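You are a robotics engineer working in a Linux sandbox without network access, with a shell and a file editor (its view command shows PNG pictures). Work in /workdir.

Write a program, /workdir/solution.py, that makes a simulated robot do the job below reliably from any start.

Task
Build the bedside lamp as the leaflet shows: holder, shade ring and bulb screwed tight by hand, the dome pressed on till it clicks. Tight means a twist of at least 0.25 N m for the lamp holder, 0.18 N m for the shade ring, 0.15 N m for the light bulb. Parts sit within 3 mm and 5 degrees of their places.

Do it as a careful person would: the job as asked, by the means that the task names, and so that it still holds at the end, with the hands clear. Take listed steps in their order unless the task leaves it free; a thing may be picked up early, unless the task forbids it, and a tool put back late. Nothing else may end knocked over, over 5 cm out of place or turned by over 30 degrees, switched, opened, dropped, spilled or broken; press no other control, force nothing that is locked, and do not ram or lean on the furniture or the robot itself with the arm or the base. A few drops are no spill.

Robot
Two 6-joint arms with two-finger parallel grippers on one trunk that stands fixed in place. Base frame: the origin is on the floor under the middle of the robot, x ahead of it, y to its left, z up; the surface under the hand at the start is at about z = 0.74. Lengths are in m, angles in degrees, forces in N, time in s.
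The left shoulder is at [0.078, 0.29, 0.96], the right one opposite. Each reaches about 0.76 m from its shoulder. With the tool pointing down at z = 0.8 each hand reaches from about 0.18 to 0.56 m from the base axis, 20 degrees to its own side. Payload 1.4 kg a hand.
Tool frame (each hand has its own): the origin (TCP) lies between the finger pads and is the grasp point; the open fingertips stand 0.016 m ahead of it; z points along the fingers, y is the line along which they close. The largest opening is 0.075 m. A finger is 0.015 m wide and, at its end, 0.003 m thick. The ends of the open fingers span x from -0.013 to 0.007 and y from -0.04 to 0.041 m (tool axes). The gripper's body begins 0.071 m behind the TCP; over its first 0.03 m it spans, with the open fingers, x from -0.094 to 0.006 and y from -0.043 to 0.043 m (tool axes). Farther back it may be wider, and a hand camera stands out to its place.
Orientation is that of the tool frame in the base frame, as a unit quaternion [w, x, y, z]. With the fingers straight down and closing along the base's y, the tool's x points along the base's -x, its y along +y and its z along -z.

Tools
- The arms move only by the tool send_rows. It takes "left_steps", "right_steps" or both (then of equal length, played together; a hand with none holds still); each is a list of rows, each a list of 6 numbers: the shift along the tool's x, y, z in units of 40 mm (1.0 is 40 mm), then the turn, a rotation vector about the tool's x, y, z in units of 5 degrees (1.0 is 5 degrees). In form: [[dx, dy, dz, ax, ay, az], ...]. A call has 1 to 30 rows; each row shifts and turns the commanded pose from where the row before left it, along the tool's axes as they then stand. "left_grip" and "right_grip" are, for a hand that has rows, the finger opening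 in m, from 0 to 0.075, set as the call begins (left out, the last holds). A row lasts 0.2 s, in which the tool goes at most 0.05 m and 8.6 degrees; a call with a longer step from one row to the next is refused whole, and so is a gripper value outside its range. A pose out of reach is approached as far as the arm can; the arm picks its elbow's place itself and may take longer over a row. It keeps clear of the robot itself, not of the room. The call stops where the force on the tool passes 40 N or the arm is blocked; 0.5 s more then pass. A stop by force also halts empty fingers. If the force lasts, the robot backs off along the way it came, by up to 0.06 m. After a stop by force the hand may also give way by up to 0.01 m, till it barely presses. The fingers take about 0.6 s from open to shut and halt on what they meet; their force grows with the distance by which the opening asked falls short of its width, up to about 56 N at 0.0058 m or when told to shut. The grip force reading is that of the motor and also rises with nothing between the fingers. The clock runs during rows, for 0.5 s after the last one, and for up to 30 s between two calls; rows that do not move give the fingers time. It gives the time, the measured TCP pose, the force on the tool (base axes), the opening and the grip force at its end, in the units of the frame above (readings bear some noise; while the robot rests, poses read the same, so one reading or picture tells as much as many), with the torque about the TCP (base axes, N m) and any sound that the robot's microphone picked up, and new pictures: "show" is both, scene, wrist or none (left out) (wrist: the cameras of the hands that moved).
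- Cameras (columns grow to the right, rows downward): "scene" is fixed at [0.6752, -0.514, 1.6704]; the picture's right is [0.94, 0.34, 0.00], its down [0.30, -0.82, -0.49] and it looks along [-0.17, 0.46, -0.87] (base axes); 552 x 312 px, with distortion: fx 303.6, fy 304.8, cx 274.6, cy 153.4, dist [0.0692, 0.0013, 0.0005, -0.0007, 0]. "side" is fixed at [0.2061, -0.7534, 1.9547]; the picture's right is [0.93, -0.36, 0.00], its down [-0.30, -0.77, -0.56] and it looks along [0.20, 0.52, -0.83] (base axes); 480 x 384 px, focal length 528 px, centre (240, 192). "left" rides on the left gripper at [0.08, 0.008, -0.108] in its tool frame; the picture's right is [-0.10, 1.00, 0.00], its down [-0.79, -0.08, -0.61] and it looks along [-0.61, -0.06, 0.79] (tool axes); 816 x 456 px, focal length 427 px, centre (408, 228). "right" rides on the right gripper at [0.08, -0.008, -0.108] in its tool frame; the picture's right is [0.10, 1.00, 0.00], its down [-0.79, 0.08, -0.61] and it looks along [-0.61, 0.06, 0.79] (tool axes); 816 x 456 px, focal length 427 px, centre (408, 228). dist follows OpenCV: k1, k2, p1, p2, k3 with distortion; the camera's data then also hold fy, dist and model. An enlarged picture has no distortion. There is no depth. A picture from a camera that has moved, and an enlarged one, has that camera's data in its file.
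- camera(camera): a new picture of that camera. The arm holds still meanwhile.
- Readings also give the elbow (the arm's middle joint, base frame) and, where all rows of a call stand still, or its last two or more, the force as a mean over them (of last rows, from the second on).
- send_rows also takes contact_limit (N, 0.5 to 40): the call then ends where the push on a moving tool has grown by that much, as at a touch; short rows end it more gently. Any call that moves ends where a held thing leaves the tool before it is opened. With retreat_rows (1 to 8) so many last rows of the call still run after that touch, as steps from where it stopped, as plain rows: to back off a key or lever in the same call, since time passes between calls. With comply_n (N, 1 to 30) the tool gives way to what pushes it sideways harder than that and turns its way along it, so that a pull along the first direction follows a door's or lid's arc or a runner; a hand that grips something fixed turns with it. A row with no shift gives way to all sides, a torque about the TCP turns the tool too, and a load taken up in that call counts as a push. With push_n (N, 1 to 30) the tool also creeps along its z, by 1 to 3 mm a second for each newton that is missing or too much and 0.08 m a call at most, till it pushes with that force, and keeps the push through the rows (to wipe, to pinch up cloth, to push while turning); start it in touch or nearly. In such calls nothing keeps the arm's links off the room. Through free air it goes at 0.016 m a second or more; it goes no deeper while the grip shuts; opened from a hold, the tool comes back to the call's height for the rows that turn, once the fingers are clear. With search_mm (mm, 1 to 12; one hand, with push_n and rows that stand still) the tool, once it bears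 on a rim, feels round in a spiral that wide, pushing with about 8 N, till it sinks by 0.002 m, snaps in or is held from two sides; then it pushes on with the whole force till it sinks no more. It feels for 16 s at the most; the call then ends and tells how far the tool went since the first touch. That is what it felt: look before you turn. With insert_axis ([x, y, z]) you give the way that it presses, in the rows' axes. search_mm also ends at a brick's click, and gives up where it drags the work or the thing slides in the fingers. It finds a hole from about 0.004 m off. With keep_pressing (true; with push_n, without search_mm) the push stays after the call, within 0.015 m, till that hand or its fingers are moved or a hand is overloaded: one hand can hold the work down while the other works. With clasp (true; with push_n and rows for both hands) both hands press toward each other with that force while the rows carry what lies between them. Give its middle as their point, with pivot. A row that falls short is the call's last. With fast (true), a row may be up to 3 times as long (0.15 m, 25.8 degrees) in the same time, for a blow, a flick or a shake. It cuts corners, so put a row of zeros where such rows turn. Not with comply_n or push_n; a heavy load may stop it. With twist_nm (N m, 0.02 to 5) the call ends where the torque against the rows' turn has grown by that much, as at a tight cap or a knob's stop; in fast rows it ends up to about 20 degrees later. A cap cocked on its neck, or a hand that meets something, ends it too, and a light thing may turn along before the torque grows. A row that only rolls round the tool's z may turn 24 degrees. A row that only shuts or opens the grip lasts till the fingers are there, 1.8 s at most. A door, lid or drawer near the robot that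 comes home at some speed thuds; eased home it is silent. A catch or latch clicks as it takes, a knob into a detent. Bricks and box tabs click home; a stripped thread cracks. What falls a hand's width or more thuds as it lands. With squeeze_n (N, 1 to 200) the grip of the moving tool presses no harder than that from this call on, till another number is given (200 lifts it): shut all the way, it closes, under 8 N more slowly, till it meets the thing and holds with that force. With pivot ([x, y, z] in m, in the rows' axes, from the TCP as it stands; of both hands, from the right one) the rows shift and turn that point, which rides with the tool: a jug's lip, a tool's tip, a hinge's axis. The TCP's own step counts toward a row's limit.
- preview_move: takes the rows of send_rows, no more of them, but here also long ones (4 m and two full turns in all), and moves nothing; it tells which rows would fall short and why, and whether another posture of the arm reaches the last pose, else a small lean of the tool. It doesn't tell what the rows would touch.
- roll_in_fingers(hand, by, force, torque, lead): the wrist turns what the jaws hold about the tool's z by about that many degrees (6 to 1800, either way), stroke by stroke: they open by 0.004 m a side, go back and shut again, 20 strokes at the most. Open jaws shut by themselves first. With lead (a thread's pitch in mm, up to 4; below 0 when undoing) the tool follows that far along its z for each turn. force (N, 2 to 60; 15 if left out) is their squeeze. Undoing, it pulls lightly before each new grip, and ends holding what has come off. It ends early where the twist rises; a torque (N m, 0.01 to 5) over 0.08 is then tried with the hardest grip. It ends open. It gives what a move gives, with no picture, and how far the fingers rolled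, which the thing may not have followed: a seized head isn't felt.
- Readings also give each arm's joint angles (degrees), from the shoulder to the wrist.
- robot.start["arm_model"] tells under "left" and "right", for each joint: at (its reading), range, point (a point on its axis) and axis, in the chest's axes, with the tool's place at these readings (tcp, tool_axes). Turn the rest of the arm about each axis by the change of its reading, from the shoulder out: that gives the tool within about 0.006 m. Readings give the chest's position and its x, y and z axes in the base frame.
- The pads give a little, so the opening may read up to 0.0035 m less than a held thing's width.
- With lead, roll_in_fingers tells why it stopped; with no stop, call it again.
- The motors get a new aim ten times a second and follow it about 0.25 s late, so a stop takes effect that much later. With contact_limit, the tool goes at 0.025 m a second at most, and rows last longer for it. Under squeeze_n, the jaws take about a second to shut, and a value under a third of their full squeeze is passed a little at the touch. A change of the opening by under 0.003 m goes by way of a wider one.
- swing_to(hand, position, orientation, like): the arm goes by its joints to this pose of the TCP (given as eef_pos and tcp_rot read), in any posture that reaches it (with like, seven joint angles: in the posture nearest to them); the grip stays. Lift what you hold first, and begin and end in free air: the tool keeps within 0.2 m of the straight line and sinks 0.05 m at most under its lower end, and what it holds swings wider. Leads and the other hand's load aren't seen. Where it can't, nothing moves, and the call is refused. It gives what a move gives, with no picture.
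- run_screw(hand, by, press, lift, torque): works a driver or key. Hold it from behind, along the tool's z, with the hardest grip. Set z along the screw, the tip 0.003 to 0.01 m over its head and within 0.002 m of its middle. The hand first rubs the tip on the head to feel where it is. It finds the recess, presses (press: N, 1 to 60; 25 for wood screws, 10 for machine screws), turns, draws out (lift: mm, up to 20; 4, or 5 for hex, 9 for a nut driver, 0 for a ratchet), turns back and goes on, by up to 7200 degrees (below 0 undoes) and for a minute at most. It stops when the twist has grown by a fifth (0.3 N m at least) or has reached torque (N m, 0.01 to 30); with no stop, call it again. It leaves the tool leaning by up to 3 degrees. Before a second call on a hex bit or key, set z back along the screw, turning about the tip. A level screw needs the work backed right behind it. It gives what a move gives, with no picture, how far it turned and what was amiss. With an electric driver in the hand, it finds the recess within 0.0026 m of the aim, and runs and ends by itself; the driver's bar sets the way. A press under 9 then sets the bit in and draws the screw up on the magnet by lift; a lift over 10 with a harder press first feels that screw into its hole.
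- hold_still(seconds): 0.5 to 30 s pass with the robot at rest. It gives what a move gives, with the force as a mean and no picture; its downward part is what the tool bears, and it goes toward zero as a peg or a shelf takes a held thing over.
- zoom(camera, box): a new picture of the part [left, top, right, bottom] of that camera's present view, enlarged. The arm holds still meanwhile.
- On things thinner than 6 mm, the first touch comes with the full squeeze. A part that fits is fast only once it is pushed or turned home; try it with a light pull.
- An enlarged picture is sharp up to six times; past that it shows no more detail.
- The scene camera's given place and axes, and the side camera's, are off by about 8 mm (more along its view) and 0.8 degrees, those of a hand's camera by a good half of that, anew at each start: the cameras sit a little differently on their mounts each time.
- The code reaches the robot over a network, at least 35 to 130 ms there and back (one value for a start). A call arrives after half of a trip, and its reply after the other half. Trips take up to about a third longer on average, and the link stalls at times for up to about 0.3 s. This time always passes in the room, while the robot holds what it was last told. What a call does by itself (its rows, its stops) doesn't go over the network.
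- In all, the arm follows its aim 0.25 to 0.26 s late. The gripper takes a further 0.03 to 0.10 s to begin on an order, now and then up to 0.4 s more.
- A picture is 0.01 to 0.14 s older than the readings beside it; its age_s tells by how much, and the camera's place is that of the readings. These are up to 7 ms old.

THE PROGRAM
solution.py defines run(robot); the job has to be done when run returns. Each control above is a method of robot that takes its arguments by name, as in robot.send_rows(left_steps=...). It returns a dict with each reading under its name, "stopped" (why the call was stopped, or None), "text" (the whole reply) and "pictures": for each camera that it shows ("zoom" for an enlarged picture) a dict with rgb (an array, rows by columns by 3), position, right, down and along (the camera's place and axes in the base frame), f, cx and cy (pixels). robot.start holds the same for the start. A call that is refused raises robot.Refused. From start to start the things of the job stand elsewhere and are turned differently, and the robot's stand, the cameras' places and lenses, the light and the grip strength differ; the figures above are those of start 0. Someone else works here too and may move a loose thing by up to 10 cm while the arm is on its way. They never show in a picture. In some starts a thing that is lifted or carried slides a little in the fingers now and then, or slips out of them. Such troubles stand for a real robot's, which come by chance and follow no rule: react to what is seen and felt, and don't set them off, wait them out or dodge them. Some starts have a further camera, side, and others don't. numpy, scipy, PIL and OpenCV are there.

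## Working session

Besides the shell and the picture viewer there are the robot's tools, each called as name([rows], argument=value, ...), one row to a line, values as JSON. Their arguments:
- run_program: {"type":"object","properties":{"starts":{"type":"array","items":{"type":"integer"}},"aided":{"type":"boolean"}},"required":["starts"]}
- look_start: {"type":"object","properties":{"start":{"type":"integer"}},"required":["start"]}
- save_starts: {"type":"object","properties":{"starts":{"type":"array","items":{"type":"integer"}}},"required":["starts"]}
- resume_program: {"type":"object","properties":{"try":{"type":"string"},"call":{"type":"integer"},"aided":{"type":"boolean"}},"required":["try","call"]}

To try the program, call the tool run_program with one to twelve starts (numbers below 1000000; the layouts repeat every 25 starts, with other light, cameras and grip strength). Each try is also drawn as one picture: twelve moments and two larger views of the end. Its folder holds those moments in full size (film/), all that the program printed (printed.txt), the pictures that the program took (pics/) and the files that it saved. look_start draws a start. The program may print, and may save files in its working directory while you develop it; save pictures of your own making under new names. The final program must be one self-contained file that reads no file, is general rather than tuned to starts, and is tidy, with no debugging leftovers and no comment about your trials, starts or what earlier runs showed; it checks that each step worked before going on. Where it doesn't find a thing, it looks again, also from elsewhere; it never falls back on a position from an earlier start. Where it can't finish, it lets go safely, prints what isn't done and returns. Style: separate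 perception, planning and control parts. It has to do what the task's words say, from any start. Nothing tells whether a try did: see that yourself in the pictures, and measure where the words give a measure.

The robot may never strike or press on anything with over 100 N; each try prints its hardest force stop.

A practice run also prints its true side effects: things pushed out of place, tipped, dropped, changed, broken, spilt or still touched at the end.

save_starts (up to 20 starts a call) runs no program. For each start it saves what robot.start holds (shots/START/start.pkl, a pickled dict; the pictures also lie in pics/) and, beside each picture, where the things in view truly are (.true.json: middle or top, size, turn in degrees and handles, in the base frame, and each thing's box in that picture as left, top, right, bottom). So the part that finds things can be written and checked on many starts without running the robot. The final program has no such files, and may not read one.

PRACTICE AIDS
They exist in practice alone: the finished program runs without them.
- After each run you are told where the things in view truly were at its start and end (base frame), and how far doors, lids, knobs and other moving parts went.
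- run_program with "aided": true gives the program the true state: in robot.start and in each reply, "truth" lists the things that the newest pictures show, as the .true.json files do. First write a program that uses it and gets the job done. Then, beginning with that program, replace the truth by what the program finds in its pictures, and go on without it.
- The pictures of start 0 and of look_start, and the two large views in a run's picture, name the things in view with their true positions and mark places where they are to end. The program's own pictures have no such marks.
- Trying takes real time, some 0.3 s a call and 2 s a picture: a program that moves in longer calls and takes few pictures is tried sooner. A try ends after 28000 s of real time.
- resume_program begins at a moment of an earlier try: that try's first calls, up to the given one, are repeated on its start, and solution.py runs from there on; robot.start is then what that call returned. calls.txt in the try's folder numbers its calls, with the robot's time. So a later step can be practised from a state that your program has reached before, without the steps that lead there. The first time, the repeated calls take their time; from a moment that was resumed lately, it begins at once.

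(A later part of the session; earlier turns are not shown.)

```bash
cd /workdir && cat src/c_plan.py
```

```text
# ======================================================================================
# Planning
# ======================================================================================

class Grasp:
    """The tool's pose in a thing's own frame; any turn of it about the thing's axis does as well."""

    def __init__(self, position, rotation, width, cost=0.0):
        self.position, self.rotation, self.width, self.cost = position, rotation, width, cost

    @staticmethod
    def of(held, width):
        """The grasp that a thing is in, from where it lies in the tool's frame."""
        return Grasp(-held.position @ held.axes, held.axes.T, width)

    @property
    def opening(self):
        return min(self.width + 22 * MM, OPEN)

    @property
    def retreat(self):
        """The way, in the tool's frame, along which the hand comes and goes."""
        return unit(self.rotation[2] - 0.7 * UP)

    def held(self, thing):
        return thing.moved(np.zeros(3), UP).within(self.position, self.rotation)

    def poses(self, thing, spins):
        spin = thing.axes @ turn(np.multiply.outer(spins, UP))
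        return thing.position + spin @ self.position, spin @ self.rotation


# Where the fingers pinch each part: the height on it and its width there, and the spot of the pads (tool x and z), in mm.
PINCHES = {"foot": (60, 9.6, -4, 2), "cover": (29, 26, -1, 9), "collar": (8, 30, 0, 11), "sleeve": (28, 23.6, -2, 6),
           "bead": (12.5, 40, -1, 8), "spacer": (8, 44, 0, 11), "holder": (35, 37, -3, 5), "ring": (10, 50, -1, 9),
           "bulb": (53.7, 45, -3, 3), "dome": (70, 14.2, 0, 10)}
SPINS = np.arange(0, 360, 12) * DEG


def grasps_for(name, pitches):
    """Grasps of a part, leaning by each of the pitches (degrees, the best first)."""
    grasps = []
    for rank, pitch in enumerate(pitches):
        if name == "shade":
            for sign in (1, -1):
                rotation = turn([-sign * 22 * DEG, 0, 0]) @ tool_axes(0.0, pitch * DEG)
                grasps.append(Grasp(np.array([0, sign * 65.2, 30.5]) * MM - rotation @ [0, 0, 6 * MM], rotation, 2.5 * MM, 0.6 * rank))
        else:
            height, width, x, z = np.array(PINCHES[name]) * MM
            rotation = tool_axes(0.0, pitch * DEG)
            grasps.append(Grasp(UP * height - rotation @ [x, 0, z], rotation, width, 0.6 * rank))
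    return grasps


ROBOT_STAND = np.vstack([grid([0.18], np.arange(-0.42, 0.43, 0.015), [0.8, 0.82, 0.84, 0.865]),
                         grid([0.04, 0.08, 0.12, 0.15], np.arange(-0.42, 0.43, 0.02), [0.865]),
                         grid([-0.01], [-0.03, 0.03], np.arange(0.88, 1.4, 0.03))])


def survey_postures(rig, middle):
    """Joint readings from which the hand camera looks over the table in different ways."""
    outward = 1 if rig.side == "left" else -1
    for aside, reach, height, swing, tip in ((0.2, 0.22, 0.97, 0, 0), (0.05, 0.28, 0.95, -25, -10), (0, 0.3, 0.96, 35, -20),
                                             (-0.1, 0.3, 0.97, 0, 15), (0, 0.33, 0.94, 10, -30), (0.1, 0.25, 0.97, -10, -5)):
        target = middle + [0, outward * aside, 0]
        way = bearing(target - rig.base)
        position = (rig.base + heading(way) * reach) * [1, 1, 0] + UP * height
        pitch = np.arctan2(length((target - position)[:2]) + 0.08, height + 0.1 - TABLE) + (tip - 28) * DEG
        joints, room = rig.solve(position, tool_axes(way + outward * swing * DEG, max(pitch, 0)))
        if room > 0:
            yield joints


def arm_balls(points):
    """Middles of balls, 45 mm in radius, that cover an arm from its base to its wrist."""
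    share = np.linspace(0, 1, 6)[:, None]
    links = [points[..., k, None, :] * (1 - share) + points[..., k + 1, None, :] * share for k in (1, 2)]
    return np.concatenate([points[..., :1, :]] + links + [points[..., 4:, :]], -2)


def outskirts(things, bases):
    """A wall that leans outward round the ground taken by the things: what lies beyond has not been seen."""
    ring = np.array([heading(angle) for angle in np.arange(0, 360, 30) * DEG])
    ground = np.vstack([thing.position + ring * thing.shape.radius for thing in things] + [base + ring * 0.3 for base in bases])
    corners = ground[ConvexHull(ground[:, :2]).vertices] * [1, 1, 0]
    wall = []
    for a, b in zip(corners, np.roll(corners, -1, 0)):
        outward = unit(np.cross(b - a, UP))
        for height in np.arange(0.02, 0.29, 0.025) if outward[0] > 0.2 else ():
            wall.append(np.linspace(a, b, int(length(b - a) / 0.025) + 2) + outward * (0.03 + 0.7 * height) + UP * (TABLE + height))
    return np.vstack(wall)


class Space:
    """The room that one arm has among the things, the robot's stand and the other arm."""

    def __init__(self, rig, things, fixed, other_frames):
        self.rig = rig
        tcp, tool, points, _ = other_frames
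        other_hand = grid(np.linspace(-0.095, 0.1, 7), [-0.065, 0, 0.065], [-0.17, -0.13, -0.1, -0.07])
        other_hand = np.vstack([other_hand[(other_hand[:, 0] < 0.01) | (other_hand[:, 1] == 0)], grid([-0.02, 0.008], [-0.045, 0, 0.045], [-0.03, 0.016])])
        self.points = np.vstack([thing.cloud for thing in things] + [ROBOT_STAND, fixed, other_hand @ tool.T + tcp])
        self.high_points = self.points[self.points[:, 2] > TABLE + 0.045][::2]
        self.other_balls = arm_balls(points)

    def clearance(self, joints, opening, held=None, table=True):
        """The least gap round the arm, its hand and what it holds, for each row of joint readings; 40 mm at the most."""
        gaps = []
        fingers = np.vstack([(block.corners + [0, opening / 2, 0]) * [1, sign, 1] for block in FINGER for sign in (1, -1)])
        corners = np.vstack([fingers, PALM.corners, CAMERA.corners] + ([] if held is None else [held.cloud]))
        for tcp, tool, points, _ in zip(*self.rig.frames(np.atleast_2d(joints))):
            balls = arm_balls(points)
            own = np.vstack([self.points, balls[:3] + unit(tcp - balls[:3]) * 0.045]) - tcp
            own = own[length(own) < 0.22] @ tool
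            gap = [0.04, length(balls[:, None] - self.other_balls).min() - 0.1, length(balls[-4:, None] - self.high_points).min() - 0.045]
            near = [block.distance(own) for block in (PALM, WRIST, CAMERA)] + [block.distance(from_pad(own, opening)) for block in FINGER]
            near += [block.distance((self.other_balls - tcp) @ tool) - 0.055 for block in (PALM, WRIST, CAMERA)]
            if held is not None:
                near.append(held.shape.distance((own - held.position) @ held.axes))
            near.append(tcp[2] + (corners if table else CAMERA.corners) @ tool[2] - TABLE)
            gaps.append(min(min(gap), np.concatenate(near).min()))
        return np.array(gaps)

    def leg_is_free(self, a, b, opening, held, ends):
        """Whether a straight joint-space leg keeps its distance; next to the route's ends less is asked."""
        tcp, tool = self.rig.frames(np.linspace(a, b, 5))[:2]
        sweep = length(np.diff(tcp, axis=0)).sum() + 0.1 * length(turn_vector(tool[0].T @ tool[-1]))
        joints = np.linspace(a, b, int(sweep / 0.015) + 2)
        tcp = self.rig.frames(joints)[0]
        needed = np.min([np.full(len(tcp), 0.018)] + [gap - 2 * MM + 0.15 * length(tcp - end) for end, gap in ends], 0)
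        order = np.argsort(np.arange(len(joints)) % 4, kind="stable")
        return all(self.clearance(joints[k], opening, held)[0] >= needed[k] for k in order)

    def route(self, start, goal, opening, held=None):
        """Joint readings to pass through on a free way from start to goal."""
        ends = [(self.rig.frames(q)[0], min(self.clearance(q, opening, held)[0], 0.018)) for q in (start, goal)]
        nodes = [start, goal]
        for joints in (start, goal, (start + goal) / 2):
            tcp, tool = self.rig.frames(joints)[:2]
            back = unit((self.rig.base - tcp) * [1, 1, 0])
            for up, inward, tip in ((0.05, 0, 0), (0.1, 0, 0), (0.05, 0.08, 0), (0.12, 0.1, 0), (0.1, 0.03, 20), (0.17, 0.05, 25), (0.25, 0.1, 40)):
                via, room = self.rig.solve(tcp + UP * up + back * inward, turn(np.cross(UP, back) * tip * DEG) @ tool, joints)
                if room > 1 * DEG:
                    nodes.append(via)
        nodes += [np.array([angle, *folded]) for angle in np.linspace(start[0], goal[0], 3)
                  for folded in np.array([[-5, 110, 50, 90, 0], [0, 85, 50, 90, 0]]) * DEG]
        nodes = np.array(nodes)
        cost = length((nodes[:, None] - nodes) * [1, 1, 1, 0.6, 0.4, 0.3]) + 0.1
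        checked = set()
        while True:
            way = cheapest_way(cost)
            if way is None:
                raise Trouble("the %s arm has no free way" % self.rig.side)
            for leg in zip(way, way[1:]):
                if leg not in checked and not self.leg_is_free(*nodes[list(leg)], opening, held, ends):
                    cost[leg] = np.inf
                    break
                checked.add(leg)
            else:
                return nodes[way[1:]]

    def choose(self, grasp, stops, opening, carrying, spins=SPINS, needed=3 * MM, taste=None):
        """The best turn of a grasp about the thing's axis, for the thing at each of the stops in turn.

        Gives (merit, spin, joint readings at the stops), or None.
        """
        solved = [self.rig.solve(*grasp.poses(stop, spins)) for stop in stops]
        joints, room = np.stack([s[0] for s in solved], 1), np.min([s[1] for s in solved], 0)
        merit = np.minimum(room / (12 * DEG), 1) * 3 - length(joints[:, 0, 4:] - [90 * DEG, 0]) - grasp.cost
        merit = merit if taste is None else merit + taste(joints)
        best = None
        for k in sorted(np.flatnonzero(room > 2 * DEG), key=lambda k: -merit[k]):
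            if best and merit[k] + 4 < best[0]:
                break
            gap = self.clearance(joints[k], opening, grasp.held(stops[0]) if carrying else None, table=False).min()
            score = merit[k] + 4 * min(gap / 0.015, 1)
            if gap > needed and (best is None or score > best[0]):
                best = score, spins[k], joints[k]
        return best

    def sweep(self, grasp, stops):
        """The longest clockwise turn of a grasp about a thing's axis that is free at all stops, as spins 6 degrees apart."""
        spins = -np.arange(0, 360, 6) * DEG
        free = np.ones(len(spins), bool)
        for stop in stops:
            joints, room = self.rig.solve(*grasp.poses(stop, spins))
            free &= room > 5 * DEG
            free[free] = self.clearance(joints[free], grasp.opening) > 6 * MM
        first = np.argmin(free)
        run = max(np.split(np.arange(len(free)), np.flatnonzero(~np.roll(free, -first))), key=len)
        return spins[first] - run[1:] * 6 * DEG

    def lookout(self, target, elevation, doubt, blinds, joints_now):
        """Joint readings from which the hand camera sees a point well, looking across the direction of doubt."""
        around, distance, rise = grid(np.arange(-72, 73, 12) * DEG, [0.24, 0.28, 0.33, 0.39], np.array([0, 8, 18]) * DEG).T
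        around = around + bearing(self.rig.base - target)
        eyes = target + distance[:, None] * apply(turn(np.multiply.outer(around, UP)) @ turn(np.multiply.outer(elevation + rise, [0, -1, 0])), [1, 0, 0])
        rotations = tool_axes(around + np.pi, 66 * DEG - elevation - rise)
        joints, room = self.rig.solve(eyes - rotations @ self.rig.eye, rotations)
        merit = 3 * np.sin(around - bearing(doubt)) ** 2 - 5 * distance - 2 * rise - 0.3 * length(joints - joints_now)
        for k in sorted(np.flatnonzero(room > 3 * DEG), key=lambda k: -merit[k]):
            if not any(blind.hides(target[None], eyes[k])[0] for blind in blinds) and self.clearance(joints[k], OPEN)[0] > 0.03:
                return joints[k]
        raise Trouble("the %s camera has no place to watch from" % self.rig.side)


def deepest(held, radius):
    """How far a rod may rise through a held part, from its underside, before it nears the hand's body."""
    heights = np.arange(0, 0.15, MM)
    rod = held.at(heights[:, None])
    return heights[np.cumprod(np.min([block.distance(rod) for block in (PALM, WRIST, CAMERA)], 0) > radius + 6 * MM) > 0][-1]


def cheapest_way(cost):
    """The nodes on the cheapest way from node 0 to node 1, or None."""
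    total, before = cost[0].copy(), np.zeros(len(cost), int)
    for _ in range(4):
        through = total[:, None] + cost
        better = through.min(0) < total
        total, before = np.where(better, through.min(0), total), np.where(better, through.argmin(0), before)
    if np.isinf(total[1]):
        return None
    way = [1]
    while way[0]:
        way.insert(0, int(before[way[0]]))
    return way
```

```bash
cd /workdir && cat src/d_move.py
```

```text
# ======================================================================================
# Control
# ======================================================================================

class Hand:
    """Moves one arm. Each joint stops short of its aim by a friction band, so aims are set that much ahead."""

    BACKLASH = 0.15 * DEG
    JERKINESS = np.array([0.1, 0.2, 0.25, 0.2, 0.13, 0.1]) * DEG

    def __init__(self, robot, rig):
        self.robot, self.rig, self.side = robot, rig, rig.side
        self.band = np.array([0.4, 1.35, 0.75, 0.92, 0.66, 0.52]) * DEG
        self.lead, self.slack = np.zeros(6), 0.0
        self.held = self.grasp = None
        self.joints = self.aim = rig.chain.measured(robot.start, self.side)
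        self.command = rig.chain.pose(self.aim)
        self.note(robot.start)

    @property
    def posture(self):
        return np.array([self.joints, np.concatenate([[self.slack], (self.aim - self.joints)[1:] / self.band[1:]])])

    @property
    def sag(self):
        """How far a load or a contact holds each joint back, beyond its friction."""
        return self.aim - self.joints - self.lead

    @property
    def pose(self):
        return self.rig.tool(self.posture)

    @property
    def load(self):
        """What the hand holds, as it lies in the room."""
        return self.held.carried(*self.pose)

    @property
    def body(self):
        return Gripper(self.pose, self.opening, 3 * MM)

    def note(self, reply):
        joints = self.rig.chain.measured(reply, self.side)
        self.slack = np.clip(self.slack + (joints - self.joints)[0] / self.BACKLASH, -1, 1)
        self.joints, self.reply = joints, reply
        self.opening = reply[self.side + "_finger_gap"]
        self.force, self.torque = np.array(reply[self.side + "_wrist_force"]), np.array(reply[self.side + "_wrist_torque"])

    def rows(self, aims):
        """Rows that lead through the aims. The robot rounds a row to 0.1 mm and 0.01 degrees; the next one makes up for that."""
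        aims = np.vstack([self.aim, aims])
        while True:
            goals, axes = self.rig.chain.pose(aims)
            long = np.flatnonzero((length(np.diff(goals, axis=0)) > 0.045) | (length(turn_vector(inverse(axes[:-1]) @ axes[1:])) > 8 * DEG))
            if not len(long):
                break
            aims = np.insert(aims, long + 1, (aims[long] + aims[long + 1]) / 2, 0)
        (position, rotation), rows = self.command, []
        for goal, wanted in zip(goals[1:], axes[1:]):
            shift, twist = np.round((goal - position) @ rotation, 4), np.round(turn_vector(rotation.T @ wanted) / DEG, 2)
            position, rotation = position + rotation @ shift, rotation @ turn(twist * DEG)
            rows.append([*shift / 0.04, *twist / 5])
        return rows, (position, rotation)

    def send(self, rows, **options):
        if "grip" in options:
            options[self.side + "_grip"] = float(options.pop("grip"))
        reply = self.robot.send_rows(**{self.side + "_steps": np.asarray(rows, float).tolist()}, **options)
        self.note(reply)
        if reply["stopped"]:
            self.aim, self.lead, self.command = self.joints, np.zeros(6), self.rig.chain.pose(self.joints)
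        return reply["stopped"]

    def follow(self, path, rest=2, **options):
        """Drives the joints through a list of readings, keeping up the present strain. Gives the reason if it was stopped."""
        path = np.vstack([self.joints, path])
        steps = np.diff(path, axis=0)
        lead, aims = self.lead, [self.joints + self.lead]
        for k, step in enumerate(steps):
            lead = np.where(np.abs(step) > 1e-5, np.sign(step) * self.band, lead)
            if k == 0 and np.abs(lead - self.lead).max() > 0.3 * DEG:
                aims.append(path[0] + 0.85 * lead + 0.15 * self.lead)
            aims.append(path[k + 1] + lead)
        sag = self.sag
        stopped = self.play(np.array(aims[1:] + aims[-1:] * rest) + sag, **options)
        if not stopped:
            driven, way = np.abs(steps).max(0) > 1e-5, np.sign(lead)
            excess = (self.aim - self.joints - sag - lead) * way
            turned = driven & (way * self.lead < -0.7 * self.band) & (np.abs(steps).sum(0) < 8 * DEG) & (np.abs(excess) < 0.6 * DEG)
            self.band = np.clip(self.band + 0.08 * excess * turned, 0.2 * DEG, 1.9 * DEG)
            self.lead = np.where(driven, way * (self.band + 0.4 * np.clip(excess, -0.2 * DEG, 0.2 * DEG)), lead)
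        return stopped

    def play(self, aims, **options):
        """Sends the arm's aim through a list of joint angles."""
        rows, command = self.rows(aims)
        for first in range(0, len(rows), 30):
            stopped = self.send(rows[first:first + 30], **options)
            if stopped:
                return stopped
        self.aim, self.command = aims[-1], command
        return None

    def relax(self):
        """Takes back the strain that a load or a contact has built up."""
        self.play(np.linspace(self.aim, self.joints, 4)[1:])
        self.lead = np.clip(self.aim - self.joints, -self.band, self.band)

    def readings_for(self, joints):
        """The readings at which the links stand at these play-free angles, coming from where they are."""
        play = self.rig.errors[Rig.PLAY]
        links = np.vstack([self.joints + self.posture[1] * play, joints])
        taken, readings = self.posture[1], []
        for link, step in zip(links[1:], np.diff(links, axis=0)):
            taken = np.where(np.abs(step) > 0.02 * DEG, np.sign(step), taken)
            readings.append(link - taken * play)
        return np.array(readings)

    def travel(self, way, **options):
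        """Moves briskly along straight joint-space legs, easing in and out."""
        way = np.vstack([self.joints, way])
        fine = np.vstack([np.linspace(a, b, 20, endpoint=False) for a, b in zip(way, way[1:])] + [way[-1]])
        position, rotation = self.rig.chain.pose(fine)
        effort = np.maximum(length(np.diff(position, axis=0)) / 0.03, length(turn_vector(inverse(rotation[:-1]) @ rotation[1:])) / (6.5 * DEG))
        effort = np.concatenate([[0], np.cumsum(effort)])
        share = np.linspace(0, 1, int(1.25 * effort[-1]) + 4)[1:]
        marks = effort[-1] * (share - 0.1 * np.sin(2 * np.pi * share))
        return self.follow(self.readings_for(np.stack([np.interp(marks, effort, column) for column in fine.T], 1)), **options)

    def slide(self, position, rotation=None, pace=6 * MM, **options):
        """Moves the tool along a straight line, a pace per row."""
        here, now = self.pose
        twist = turn_vector((now if rotation is None else rotation) @ now.T)
        share = np.linspace(0, 1, int(max(length(position - here) / pace, length(twist) / (3 * DEG))) + 2)[1:, None]
        joints, room = self.rig.solve(here + share * (position - here), turn(share * twist) @ now, self.joints)
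        if room.min() < 0:
            raise Trouble("a pose is out of the %s arm's reach" % self.side)
        return self.follow(self.readings_for(joints), **options)

    def orbit(self, centre, angle, pace, rise=0.0, **options):
        """Turns the tool about an upright line, a pace per row, while it rises by so much."""
        here, now = self.pose
        share = np.linspace(0, 1, int(abs(angle) / pace) + 2)[1:, None]
        spin = turn(share * angle * UP)
        joints, room = self.rig.solve(centre + spin @ (here - centre) + share * rise * UP, spin @ now)
        reachable = np.cumprod(room > 1 * DEG) > 0
        return self.follow(self.readings_for(joints[reachable]), **options) if reachable.any() else None

    def settle(self, position, rotation, point=np.zeros(3), across=0.5 * MM, upright=1.0 * MM, turned=0.7 * DEG, along=UP, tries=8):
        """Nudges a point of the tool to where this pose has it, each time with the joints that promise most.

        across is the miss allowed beside a steep line of direction along, and upright the miss in height.
        """
        weight = np.diag(1 / np.array([across, across, upright] + [turned] * 3))
        weight[:2, 2] = -along[:2] / along[2] / across
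        choices = (np.arange(1, 64)[:, None] >> np.arange(6) & 1).astype(float)
        sag = self.sag
        for attempt in range(tries + 1):
            here, now = self.pose
            spot = here + now @ point
            miss = weight @ np.concatenate([position + rotation @ point - spot, turn_vector(rotation @ now.T)])
            if max(length(miss[:2]), abs(miss[2]), length(miss[3:])) < 1 or attempt == tries or np.abs(self.sag - sag).max() > 1.5 * DEG:
                break
            points, axes = self.rig.frames(self.joints)[2:]
            effect = weight @ np.hstack([np.cross(axes, spot - points), axes]).T
            effects = effect * choices[:, None]
            steps = np.linalg.solve(inverse(effects) @ effects + np.eye(6) / (3 * DEG) ** 2, (miss @ effects)[..., None])[..., 0]
            noise = (length(effect.T) * self.JERKINESS) ** 2 * np.where(steps * self.lead < 0, 2, 1) * choices
            step = steps[(length(miss - steps @ effect.T) ** 2 + noise.sum(1)).argmin()]
            taken = self.posture[1]
            self.follow([self.joints + step - np.where(step != 0, np.sign(step) - taken, 0) * self.rig.errors[Rig.PLAY]], rest=1)
        return length(miss)

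    @property
    def fall(self):
        """How the held part's underside moves for each radian of the shoulder's lowering joint."""
        points, axes = self.rig.frames(self.joints)[2:]
        return np.cross(axes[1], self.load.position - points[1])

    def sink(self, depth, push=1.0 * DEG):
        """Lowers the held part by the shoulder alone, which keeps it on a known line; the other joints are left to yield.

        It goes on until the part is down that far, or the shoulder's strain has grown by push. Tells whether it got there.
        """
        goal, shoulder = self.load.position[2] - depth, np.eye(6)[1] * -np.sign(depth * self.fall[2])
        sag, lead = self.sag, shoulder * self.band
        aim, self.lead = self.aim + lead - self.lead, lead
        while True:
            left = (self.load.position[2] - goal) * np.sign(depth)
            if left < 0.5 * MM or (aim - self.joints - lead - sag) @ shoulder > push:
                return left < 0.5 * MM
            step = np.clip(left, 2 * MM, 12 * MM)
            if self.play(np.linspace(0.15 * self.aim + 0.85 * aim, aim + shoulder * step / abs(self.fall[2]), int(step / (1.5 * MM)) + 2)):
                return False
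            aim = self.aim

    def grip(self, opening, squeeze=200, rows=1):
        return self.send(np.zeros((rows, 6)), grip=opening, squeeze_n=squeeze)

    def look(self, target=None, magnification=2.5):
        """A picture from the hand camera, enlarged round a target if one is given."""
        if target is None:
            picture = self.robot.camera(camera=self.side)["pictures"][self.side]
        else:
            whole = self.robot.start["pictures"][self.side]
            position, axes = self.rig.camera(self.posture)
            local, size = (target - position) @ axes, np.array(whole["rgb"].shape[1::-1])
            half = np.round(size / magnification / 2)
            middle = np.clip(np.round(local[:2] / local[2] * whole["f"] + size / 2), half, size - half)
            picture = self.robot.zoom(camera=self.side, box=[int(v) for v in (*(middle - half), *(middle + half))])["pictures"]["zoom"]
        return View(picture, self.rig, self.posture, self.opening)
```

```bash
cd /workdir && cat src/e_job.py; cat dev/exp.py; cat dev/harness.py
```

```text
# ======================================================================================
# The job
# ======================================================================================

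class Step:
    """One step of the leaflet. Heights are given in millimetres above the table.

    seat is where the part's underside ends; it is led in at its own height tip over a mouth of the lamp,
    and is caught once it has sunk by lead_in. watch is the elevation from which the other camera sees that.
    """

    def __init__(self, name, seat, mouth, pitches, tip=0, lead_in=3, watch=12, squeeze=20, twist=None):
        self.name, self.pitches, self.squeeze, self.twist = name, pitches, squeeze, twist
        self.seat, self.mouth, self.tip, self.lead_in, self.watch = seat * MM, mouth * MM, tip * MM, lead_in * MM, watch * DEG


LEANING = (30, 40, 20, 46, 10, 0)
STEPS = [Step("cover", 2, 142, (42, 34, 50, 26, 18), tip=14.5, squeeze=35, watch=8),
         Step("collar", 36, 142, LEANING),
         Step("sleeve", 47, 142, LEANING),
         Step("bead", 87, 142, LEANING),
         Step("collar", 111, 142, LEANING),
         Step("spacer", 122, 142, LEANING),
         Step("holder", 132, 142, LEANING, lead_in=2.5, twist=0.25),
         Step("shade", 147, 175.6, (20, 35, 5, 50), watch=35, squeeze=45),
         Step("ring", 149, 175.6, LEANING, lead_in=1.5, watch=32, twist=0.18),
         Step("bulb", 150, 175.6, LEANING, lead_in=8, watch=32, twist=0.15),
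         Step("dome", 181.5, 186.5, (40, 30, 50, 20, 60), lead_in=1, squeeze=45)]


def parked(side):
    return np.array([50 if side == "left" else -50, -5, 110, 50, 90, 0]) * DEG


class Job:
    def __init__(self, robot):
        self.robot = robot
        self.hands = [Hand(robot, Rig(robot.start, side)) for side in SIDES]
        self.calibration = Calibration([hand.rig for hand in self.hands])
        self.loose, self.lamp, self.wall = [], [], np.zeros((0, 3))

    # ---- Knowing where things are ----

    def things(self, *but):
        return [thing for thing in self.loose + self.lamp if thing not in but]

    def partner(self, hand):
        return self.hands[hand is self.hands[0]]

    def look(self, hand, target=None):
        view, partner = hand.look(target), self.partner(hand)
        view.blinds.append(partner.body)
        return view

    def survey(self):
        for hand in self.hands:
            hand.travel([parked(hand.side)], grip=OPEN)
        self.loose = self.first_look()
        self.wall = outskirts(self.loose, [hand.rig.base for hand in self.hands])
        middle = np.mean([thing.position for thing in self.loose], 0)
        for hand in self.hands:
            views = []
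            for joints in survey_postures(hand.rig, middle):
                hand.travel([joints], rest=4)
                views.append(self.look(hand))
            hand.travel([parked(hand.side)])
            found = find_fingers(hand.rig, views)
            for number, view in enumerate(views):
                view.refresh()
                if number < 2:
                    align_view(view, self.loose)
                self.learn(view, 3 * MM)
            log(hand.side, 'fingers', round(found, 2), hand.rig.errors[:6] / DEG, hand.rig.errors[12:18] * 1000)  #dev
        foot = next(thing for thing in self.loose if thing.name == "foot")
        self.loose.remove(foot)
        self.lamp = [foot.moved(foot.position)]

    def learn(self, view, spread=1.5 * MM):
        """Improves the calibration with the loose things that a view shows."""
        for thing in self.loose:
            fit = Fit(view, [thing], spread, self.things(thing))
            if fit.count > 25 and fit.support > 0.55:
                self.calibration.add(thing, fit)
        self.calibration.solve(4)
        view.refresh()

    def shift_lamp(self, shift):
        self.lamp = [thing.moved(thing.position + shift * [1, 1, 0]) for thing in self.lamp]

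    def check_grip(self, hand, view, pivot=None):
        """Finds how the held part lies in the fingers."""
        if abs(hand.opening - hand.grasp.width + 1.5 * MM) > 3 * MM:
            raise Trouble("the %s is not in the fingers" % hand.held.name)
        fit = fit_in_hand(view, hand.load, self.lamp, pivot)
        log('  inhand', (fit.thing.within(*hand.pose).middle - hand.held.middle) * 1000, np.cross(hand.held.axis, fit.thing.within(*hand.pose).axis) / DEG, 'sup', round(fit.support, 2), fit.count, 'gap', hand.opening * 1000)  #dev
        snap(view, [fit.thing], hand.held.name + '_held')  #dev
        if fit.support < 0.4:
            raise Trouble("the %s is not seen in the fingers" % hand.held.name)
        hand.held = fit.thing.within(*hand.pose)
        return fit

    # ---- Getting about ----

    def space(self, hand, *but, partner_parked=False):
        partner = self.partner(hand)
        return Space(hand.rig, self.things(*but), self.wall, partner.rig.frames(parked(partner.side) if partner_parked else partner.joints))

    def park(self, hand):
        if np.abs(hand.joints - parked(hand.side)).max() > 5 * DEG:
            self.goto(hand, parked(hand.side))

    def goto(self, hand, joints, **options):
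        way = self.space(hand).route(hand.joints, joints, max(hand.opening, options.get("grip", 0)), hand.held)
        if hand.travel(way, **options):
            raise Trouble("the %s arm was stopped on its way" % hand.side)

    def make_room(self, hand, joints):
        """Parks the other arm if it is near where this one is going."""
        partner = self.partner(hand)
        way = np.linspace(hand.joints, joints, 8)
        if Space(hand.rig, [], self.wall[:0], partner.rig.frames(partner.joints)).clearance(way, OPEN, table=False).min() < 0.035:
            self.park(partner)

    # ---- Picking up ----

    def plan_pick(self, things, pitches, stops):
        """The hand, thing, grasp and spin that suit both the picking and the stops that follow."""
        best = None
        for hand in self.hands:
            there = self.space(hand, *self.lamp, *things, partner_parked=True)
            for grasp in grasps_for(things[0].name, pitches):
                later = there.choose(grasp, stops, grasp.opening, False)
                for thing in things if later else ():
                    here = self.space(hand, thing, partner_parked=True)
                    now = here.choose(grasp, [thing, thing.moved(thing.position + UP * 0.04)], grasp.opening, False)
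                    if now and (best is None or now[0] + later[0] > best[0]):
                        best = now[0] + later[0], hand, thing, grasp, now[1]
        if best is None:
            raise Trouble("no hand can take the %s" % things[0].name)
        return best[1:]

    def reach_for(self, hand, thing, grasp, spin):
        """Brings the open fingers round a thing. Gives the thing as this hand sees it."""
        position, rotation = grasp.poses(thing, spin)
        back = rotation @ grasp.retreat
        joints = hand.rig.solve(position + back * 0.05, rotation)[0]
        self.make_room(hand, joints)
        self.goto(hand, joints, grip=grasp.opening, rest=3)
        view = self.look(hand)
        self.learn(view)
        fit = Fit(view, [thing], [4 * MM, 4 * MM, 0.3 * MM], self.things(thing))
        log('PICK', thing.name, hand.side, 'cost', grasp.cost, 'q', joints / DEG, 'local', (fit.thing.position - thing.position) * 1000, 'sup', round(fit.support, 2), fit.count)  #dev
        snap(view, [fit.thing], thing.name + '_hover')  #dev
        if fit.support < 0.45:
            raise Trouble("the %s is not where it was" % thing.name)
        position, rotation = grasp.poses(fit.thing, spin)
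        hand.slide(position + back * 10 * MM + UP * 2 * MM, rotation, rest=3)
        return self.close_in(hand, fit.thing, grasp, spin)

    def close_in(self, hand, thing, grasp, spin):
        """Looks at a thing from just off the grasp, and moves into the grasp."""
        view = self.look(hand)
        fit = Fit(view, [thing], 1.5 * MM, [other for other in self.things() if length(other.position - thing.position) > 0.015])
        snap(view, [fit.thing], thing.name + '_near')  #dev
        log('  near', (fit.thing.position - thing.position) * 1000, round(fit.support, 2), fit.count)  #dev
        if fit.support < 0.45:
            raise Trouble("the %s is not between the fingers" % thing.name)
        position, rotation = grasp.poses(fit.thing, spin)
        if length(position - hand.pose[0]) > 4 * MM:
            hand.slide(position + UP * MM, rotation, pace=3 * MM)
        hand.settle(position, rotation, across=1.2 * MM, upright=1 * MM, turned=1.5 * DEG, tries=6)
        log('  at', (hand.pose[0] - position) * 1000, short(hand))  #dev
        return fit.thing

    def take(self, hand, thing, grasp, squeeze):
        """Shuts the fingers on a thing that they stand round."""
        hand.grip(0, squeeze)
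        hand.grip(0, squeeze, rows=2)
        held = thing.within(*hand.pose)
        held.position[1] = grasp.held(thing).position[1]
        hand.held, hand.grasp = held, grasp

    def pick(self, things, step, stops):
        hand, thing, grasp, spin = self.plan_pick(things, step.pitches, stops)
        seen = self.reach_for(hand, thing, grasp, spin)
        self.take(hand, seen, grasp, step.squeeze)
        self.loose.remove(thing)
        position, rotation = hand.pose
        for _ in range(2):
            hand.slide(position + UP * 0.035, rotation, rest=3)
            if hand.pose[0][2] > position[2] + 0.03:
                break
        log('  up', (hand.pose[0] - position) * 1000, 'strain', hand.sag / DEG, short(hand))  #dev
        self.check_grip(hand, self.look(hand))
        return hand

    def let_go(self, hand, back=0.05):
        hand.grip(hand.grasp.opening, rows=2)
        position, rotation = hand.pose
        hand.held = None
        hand.slide(position + rotation @ hand.grasp.retreat * back, rotation, rest=3)

    # ---- Putting a part on the lamp ----

    def on_lamp(self, name, height):
        return Thing(name, self.lamp[0].at(height))

    def upright_pose(self, hand, point, height):
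        """The tool's pose that stands the held part upright, with its own height at a point."""
        rotation = turn_onto(hand.load.axis, UP) @ hand.pose[1]
        return point - rotation @ hand.held.at(height), rotation

    def measure(self, hand, step, mouth, watcher):
        """Lets one hand's camera tell where the lamp's mouth is from the held part."""
        if watcher is hand:
            view = self.look(hand)
            part = self.check_grip(hand, view, step.tip)
        else:
            view = self.look(watcher, (mouth.point + hand.load.middle) / 2)
            part = Fit(view, [hand.load], 2.5 * MM, self.things(), 1 * DEG, step.tip)
        tip = hand.load.at(step.tip)
        shift = part.point + mouth.point - tip - self.lamp[0].at(step.mouth)
        spread = np.sqrt(np.diag(mouth.covariance)) + 0.7 * MM
        lamp = Fit(view, [thing.moved(thing.position + shift) for thing in self.lamp], spread, self.loose + [part.thing], 0.3 * DEG, step.mouth)
        if min(part.support, lamp.support) > 0.4:
            mouth.sight(tip, part, lamp)
        log('    view', 'own' if watcher is hand else 'obs', (part.point - lamp.point) * 1000, 'sup', round(part.support, 2), part.count, round(lamp.support, 2), lamp.count, 'tilt', part.thing.axis[:2] / DEG, '=>', (tip - mouth.point) * 1000, '+-', np.sqrt(np.diag(mouth.covariance)) * 1000, 'true', true_offset(self, step))  #dev
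        snap(view, [part.thing] + lamp.things, step.name + ('_own' if watcher is hand else '_obs'))  #dev

    def gauge(self, hand, step, mouth):
        """Measures with both cameras, moving the watching one if need be, until the mouth's place is sure."""
        watcher = self.partner(hand)
        self.measure(hand, step, mouth, hand)
        for attempt in range(4):
            eye = watcher.rig.camera(watcher.posture)[0]
            if attempt or length(np.cross(unit(mouth.point - eye), watcher.pose[1][:, 2])) > 0.5 or length(mouth.point - eye) > 0.42:
                post = self.space(watcher).lookout(mouth.point, step.watch, mouth.doubt, self.loose, watcher.joints)
                self.goto(watcher, post, grip=OPEN, rest=3)
            self.measure(hand, step, mouth, watcher)
            if length(mouth.doubt) < 0.45 * MM:
                return
        if length(mouth.doubt) > 1.2 * MM:
            raise Trouble("the lamp is not seen under the %s" % step.name)

    def lead_in(self, hand, step):
        """Carries the held part over the lamp and lets it into its mouth. Gives the mouth's place for this arm."""
        grasp, entry = Grasp.of(hand.held, hand.grasp.width), step.mouth - step.tip
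        stops = [self.on_lamp(step.name, height) for height in (step.mouth + 0.02, entry, max(step.seat, entry - 0.08))]
        space = self.space(hand, *self.lamp, partner_parked=True)
        choice = space.choose(grasp, stops, grasp.opening, False, space.sweep(grasp, stops)[:2] if step.twist else SPINS)
        if choice is None:
            raise Trouble("the %s cannot be brought to the lamp" % step.name)
        self.make_room(hand, choice[2][0])
        self.goto(hand, choice[2][0], rest=3)
        log('MATE', step.name, choice[2][1] / DEG)  #dev
        mouth = Estimate(self.lamp[0].at(step.mouth), 3 * MM)
        self.gauge(hand, step, mouth)
        for attempt in range(4):
            for _ in range(6):
                offset, line = hand.load.at(step.tip) - mouth.point, hand.fall / hand.fall[2]
                if length(offset - line * offset[2]) < 1.1 * MM and 0.5 * MM < offset[2] < 9 * MM and hand.load.axis[2] > np.cos(2.2 * DEG):
                    break
                before = hand.pose[0]
                position, rotation = self.upright_pose(hand, mouth.point + line * np.clip(offset[2], 4 * MM, 6 * MM), step.tip)
                if length(position - before) > 6 * MM:
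                    hand.slide(position, rotation)
                miss = hand.settle(position, rotation, hand.held.at(step.tip), across=0.8 * MM, upright=2.5 * MM, turned=1.5 * DEG, along=line, tries=6)
                log('  settled', miss, short(hand))  #dev
                mouth.blur(0.15 * MM + 0.02 * length(hand.pose[0] - before))
                self.gauge(hand, step, mouth)
            hand.sink(offset[2] + step.lead_in + 2 * MM)
            log('  sunk', (hand.load.at(step.tip) - mouth.point) * 1000, short(hand))  #dev
            mouth.blur(0.25 * MM)
            self.gauge(hand, step, mouth)
            if mouth.point[2] - hand.load.at(step.tip)[2] > step.lead_in - 0.5 * MM:
                return mouth.point
            hand.sink(-10 * MM)
        raise Trouble("the %s did not go on" % step.name)

    def slide_on(self, step):
        """Threads a part on and lets it down to its seat."""
        hand = self.pick_for(step)
        mouth = self.lead_in(hand, step)
        lowest = max(step.seat + 1 * MM, step.mouth - deepest(hand.held, 5 * MM))
        goal = mouth + UP * (lowest - step.mouth)
        for point in np.linspace(hand.load.position, goal, int(length(goal - hand.load.position) / 0.04) + 2)[1:]:
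            hand.slide(*self.upright_pose(hand, point * UP + goal * [1, 1, 0], 0))
            log('  down', (hand.load.position - point) * 1000, short(hand))  #dev
        log('  drop', (lowest - step.seat) * 1000)  #dev
        self.let_go(hand)
        self.lamp.append(self.on_lamp(step.name, step.seat))
        self.check_seat(hand, step)

    def check_seat(self, hand, step):
        view = self.look(hand)
        fit = Fit(view, self.lamp[:-1], [2 * MM, 2 * MM, 1 * MM], self.loose + self.lamp[-1:])
        part = Fit(view, [self.lamp[-1].moved(fit.thing.at(step.seat))], [0.5 * MM, 0.5 * MM, 4 * MM], self.loose + fit.things)
        log('SEAT', step.name, (part.thing.position - fit.thing.at(step.seat)) * 1000, round(part.support, 2), round(fit.support, 2), tru(self.robot.last, 'foot', step.name))  #dev
        snap(view, fit.things + [part.thing], step.name + '_seat')  #dev

    def pick_for(self, step):
        entry = step.mouth - step.tip
        stops = [self.on_lamp(step.name, height) for height in (step.mouth + 0.025, max(step.seat, entry - 0.08))]
        return self.pick([thing for thing in self.loose if thing.name == step.name], step, stops)
Job.first_look=lambda s:true_things(s.robot.start['truth'])
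def T(job,*names):
    job.robot.camera(camera='scene');return tru(job.robot.last,*names)
def screw(job,step,turns=14):
    hand=job.pick_for(step)
    mouth=job.lead_in(hand,step)
    job.park(job.partner(hand))
    log('IN',T(job,'foot',step.name))
    total=0
    while total<turns*2*np.pi:
        grasp=Grasp.of(hand.held,hand.grasp.width);load=hand.load
        spins=job.space(hand,*job.lamp).sweep(grasp,[load.moved(load.position,UP)])
        now=turn_vector(hand.pose[1]@grasp.rotation.T)[2]
        angle=(now-spins[-1])%(2*np.pi);centre=load.middle
        log('stroke',angle/DEG,len(spins)*6,'z',load.position[2]*1000)
        n=int(angle/(30*DEG))+1;st=None;done=0
        for k in range(n):
            st=hand.orbit(centre,-angle/n,5*DEG,-0.1*MM,twist_nm=0.15);done+=angle/n
            log('   ',hand.sag/DEG,(hand.load.position-load.position)*1000,short(hand))
            if st: break
        total+=done
        log('  end',total/DEG,T(job,'foot',step.name))
        if st:
            for k in range(14):
                R0=hand.pose[1];hand.orbit(centre,-.7*DEG,1*DEG,rest=2)
                log('   tight',np.round(turn_vector(hand.pose[1]@R0.T)[2]/DEG,2),hand.sag/DEG,short(hand),T(job,'foot',step.name) if k%4==3 else '')
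            break
        hand.relax();load=hand.load;held=hand.held
        hand.grip(hand.grasp.opening,rows=2)
        hand.orbit(centre,(len(spins)-2)*6*DEG,7*DEG,rest=3)
        now=turn_vector(hand.pose[1]@hand.grasp.rotation.T)[2]
        seen=job.close_in(hand,load.moved(load.position,UP),hand.grasp,now)
        log('  regrip',T(job,'foot',step.name))
        job.take(hand,seen,hand.grasp,step.squeeze)
        job.check_grip(hand,job.look(hand))
        hand.sink(2*MM)
    hand.relax();job.let_go(hand);job.lamp.append(job.on_lamp(step.name,step.seat))
    log('DONE',T(job,'foot',step.name))

def run(robot):
    import os
    start=int(os.getcwd().split('start')[-1])
    robot=Counting(robot);job=Job(robot)
    try:
        job.survey()
        if start in(23,):
            for step in STEPS[:6]: job.slide_on(step)
        screw(job,STEPS[6])
        job.slide_on(STEPS[7])
        screw(job,STEPS[8])
        screw(job,STEPS[9])
    finally: log('real',time.time()-T0,'cpu',time.process_time(),robot.spent)
# dev only
import pickle, time, sys
sys.path.insert(0,'/workdir/dev')
np.set_printoptions(linewidth=200,suppress=True,precision=1)
NAMES={'lamp foot':'foot','foot cover':'cover','brass collar':'collar','wooden sleeve':'sleeve','green bead':'bead','dark spacer':'spacer','lamp holder':'holder','lamp shade':'shade','shade ring':'ring','light bulb':'bulb','opal dome':'dome','bulb stand':'stand'}
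def true_things(truth):
    return [Thing(NAMES[t['name']],t['centre'][:2]+[t['foot_top_z'][0]]) for t in truth if t['name'] in NAMES]
def show(view,things,name=None,gamma=0.6,others=()):
    im=(255*(view.rgb/255)**gamma).astype(np.uint8)
    for t in things:
        P,N=view.outline(t,[o for o in list(things)+list(others) if o is not t],spacing=4)
        for u in view.project(P).round().astype(int): im[u[1],u[0]]=(255,0,0)
    if name: cv2.imwrite(name,im[...,::-1])
    return im
def short(h):
    r=h.reply;side=h.side
    return f"t {r['clock']} F {r[side+'_wrist_force']} M {r[side+'_wrist_torque']} gap {r[side+'_finger_gap']} "+(str(r['stopped'])[:80] if r['stopped'] else '')+' | '.join(l for l in r['text'].split('\n') if not l.startswith(('left_','right_','chest','clock','left joints','right joints','truth','stopped')))[:200]
T0=time.time()
def log(*a): print(*[round(x,2) if isinstance(x,float) else x for x in a],flush=True)
SN=[0]
def snap(view,things,tag):
    SN[0]+=1;cv2.imwrite(f'v{SN[0]:03d}_{tag}.jpg',show(view,things)[...,::-1],[cv2.IMWRITE_JPEG_QUALITY,92])
    if KEEP:
        import copy;v=copy.copy(view);v.image=None;dump((v,things),f'v{SN[0]:03d}_{tag}.pkl')
KEEP=True
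def true_offset(job,step):
    T=true_things(job.robot.last.get('truth',[]));F=[t for t in T if t.name=='foot'] or [t for t in true_things(job.robot.known.values()) if t.name=='foot']
    A=[t for t in T if t.name==step.name]
    if not F or not A: return None
    m=F[0].at(step.mouth);return min((a.at(step.tip)-m for a in A),key=length)*1000
def tru(r,*names):
    return '; '.join(f"{NAMES.get(t['name'])} {np.array(t['centre'][:2]+[t['foot_top_z'][0]])*1000} tilt {t['tilt']} yaw {t['yaw']}" for t in r.get('truth',[]) if NAMES.get(t['name']) in names)
class Counting:
    def __init__(s,robot,n=0): s.r=robot;s.n=n;s.start=robot.start;s.Refused=robot.Refused;s.last=robot.start;s.known={t['name']:t for t in robot.start.get('truth',[])};s.spent={}
    def __getattr__(s,k):
        f=getattr(s.r,k)
        def g(*a,**kw):
            s.n+=1;t=time.time();r=f(*a,**kw);s.spent[k]=s.spent.get(k,0)+np.array([1,time.time()-t])
            if r.get('truth'): s.last=r;s.known.update({t['name']:t for t in r['truth']})
            return r
        return g
def dump(obj,name):
    import types
    m=sys.modules.setdefault(Thing.__module__,types.ModuleType('m'));m.__dict__.update({k:v for k,v in globals().items() if isinstance(v,type)})
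    class P(pickle.Pickler):
        def persistent_id(s,o): return 'robot' if isinstance(o,Counting) else ('S'+[k for k in SHAPES if SHAPES[k] is o][0]) if isinstance(o,Shape) and o in SHAPES.values() else None
    P(open(name,'wb')).dump(obj)
def undump(name,robot):
    class U(pickle.Unpickler):
        def persistent_load(s,p): return robot if p=='robot' else SHAPES[p[1:]]
        def find_class(s,m,n): return globals()[n] if n in globals() and not m.startswith(('numpy','scipy')) else super().find_class(m,n)
    return U(open(name,'rb')).load()
```

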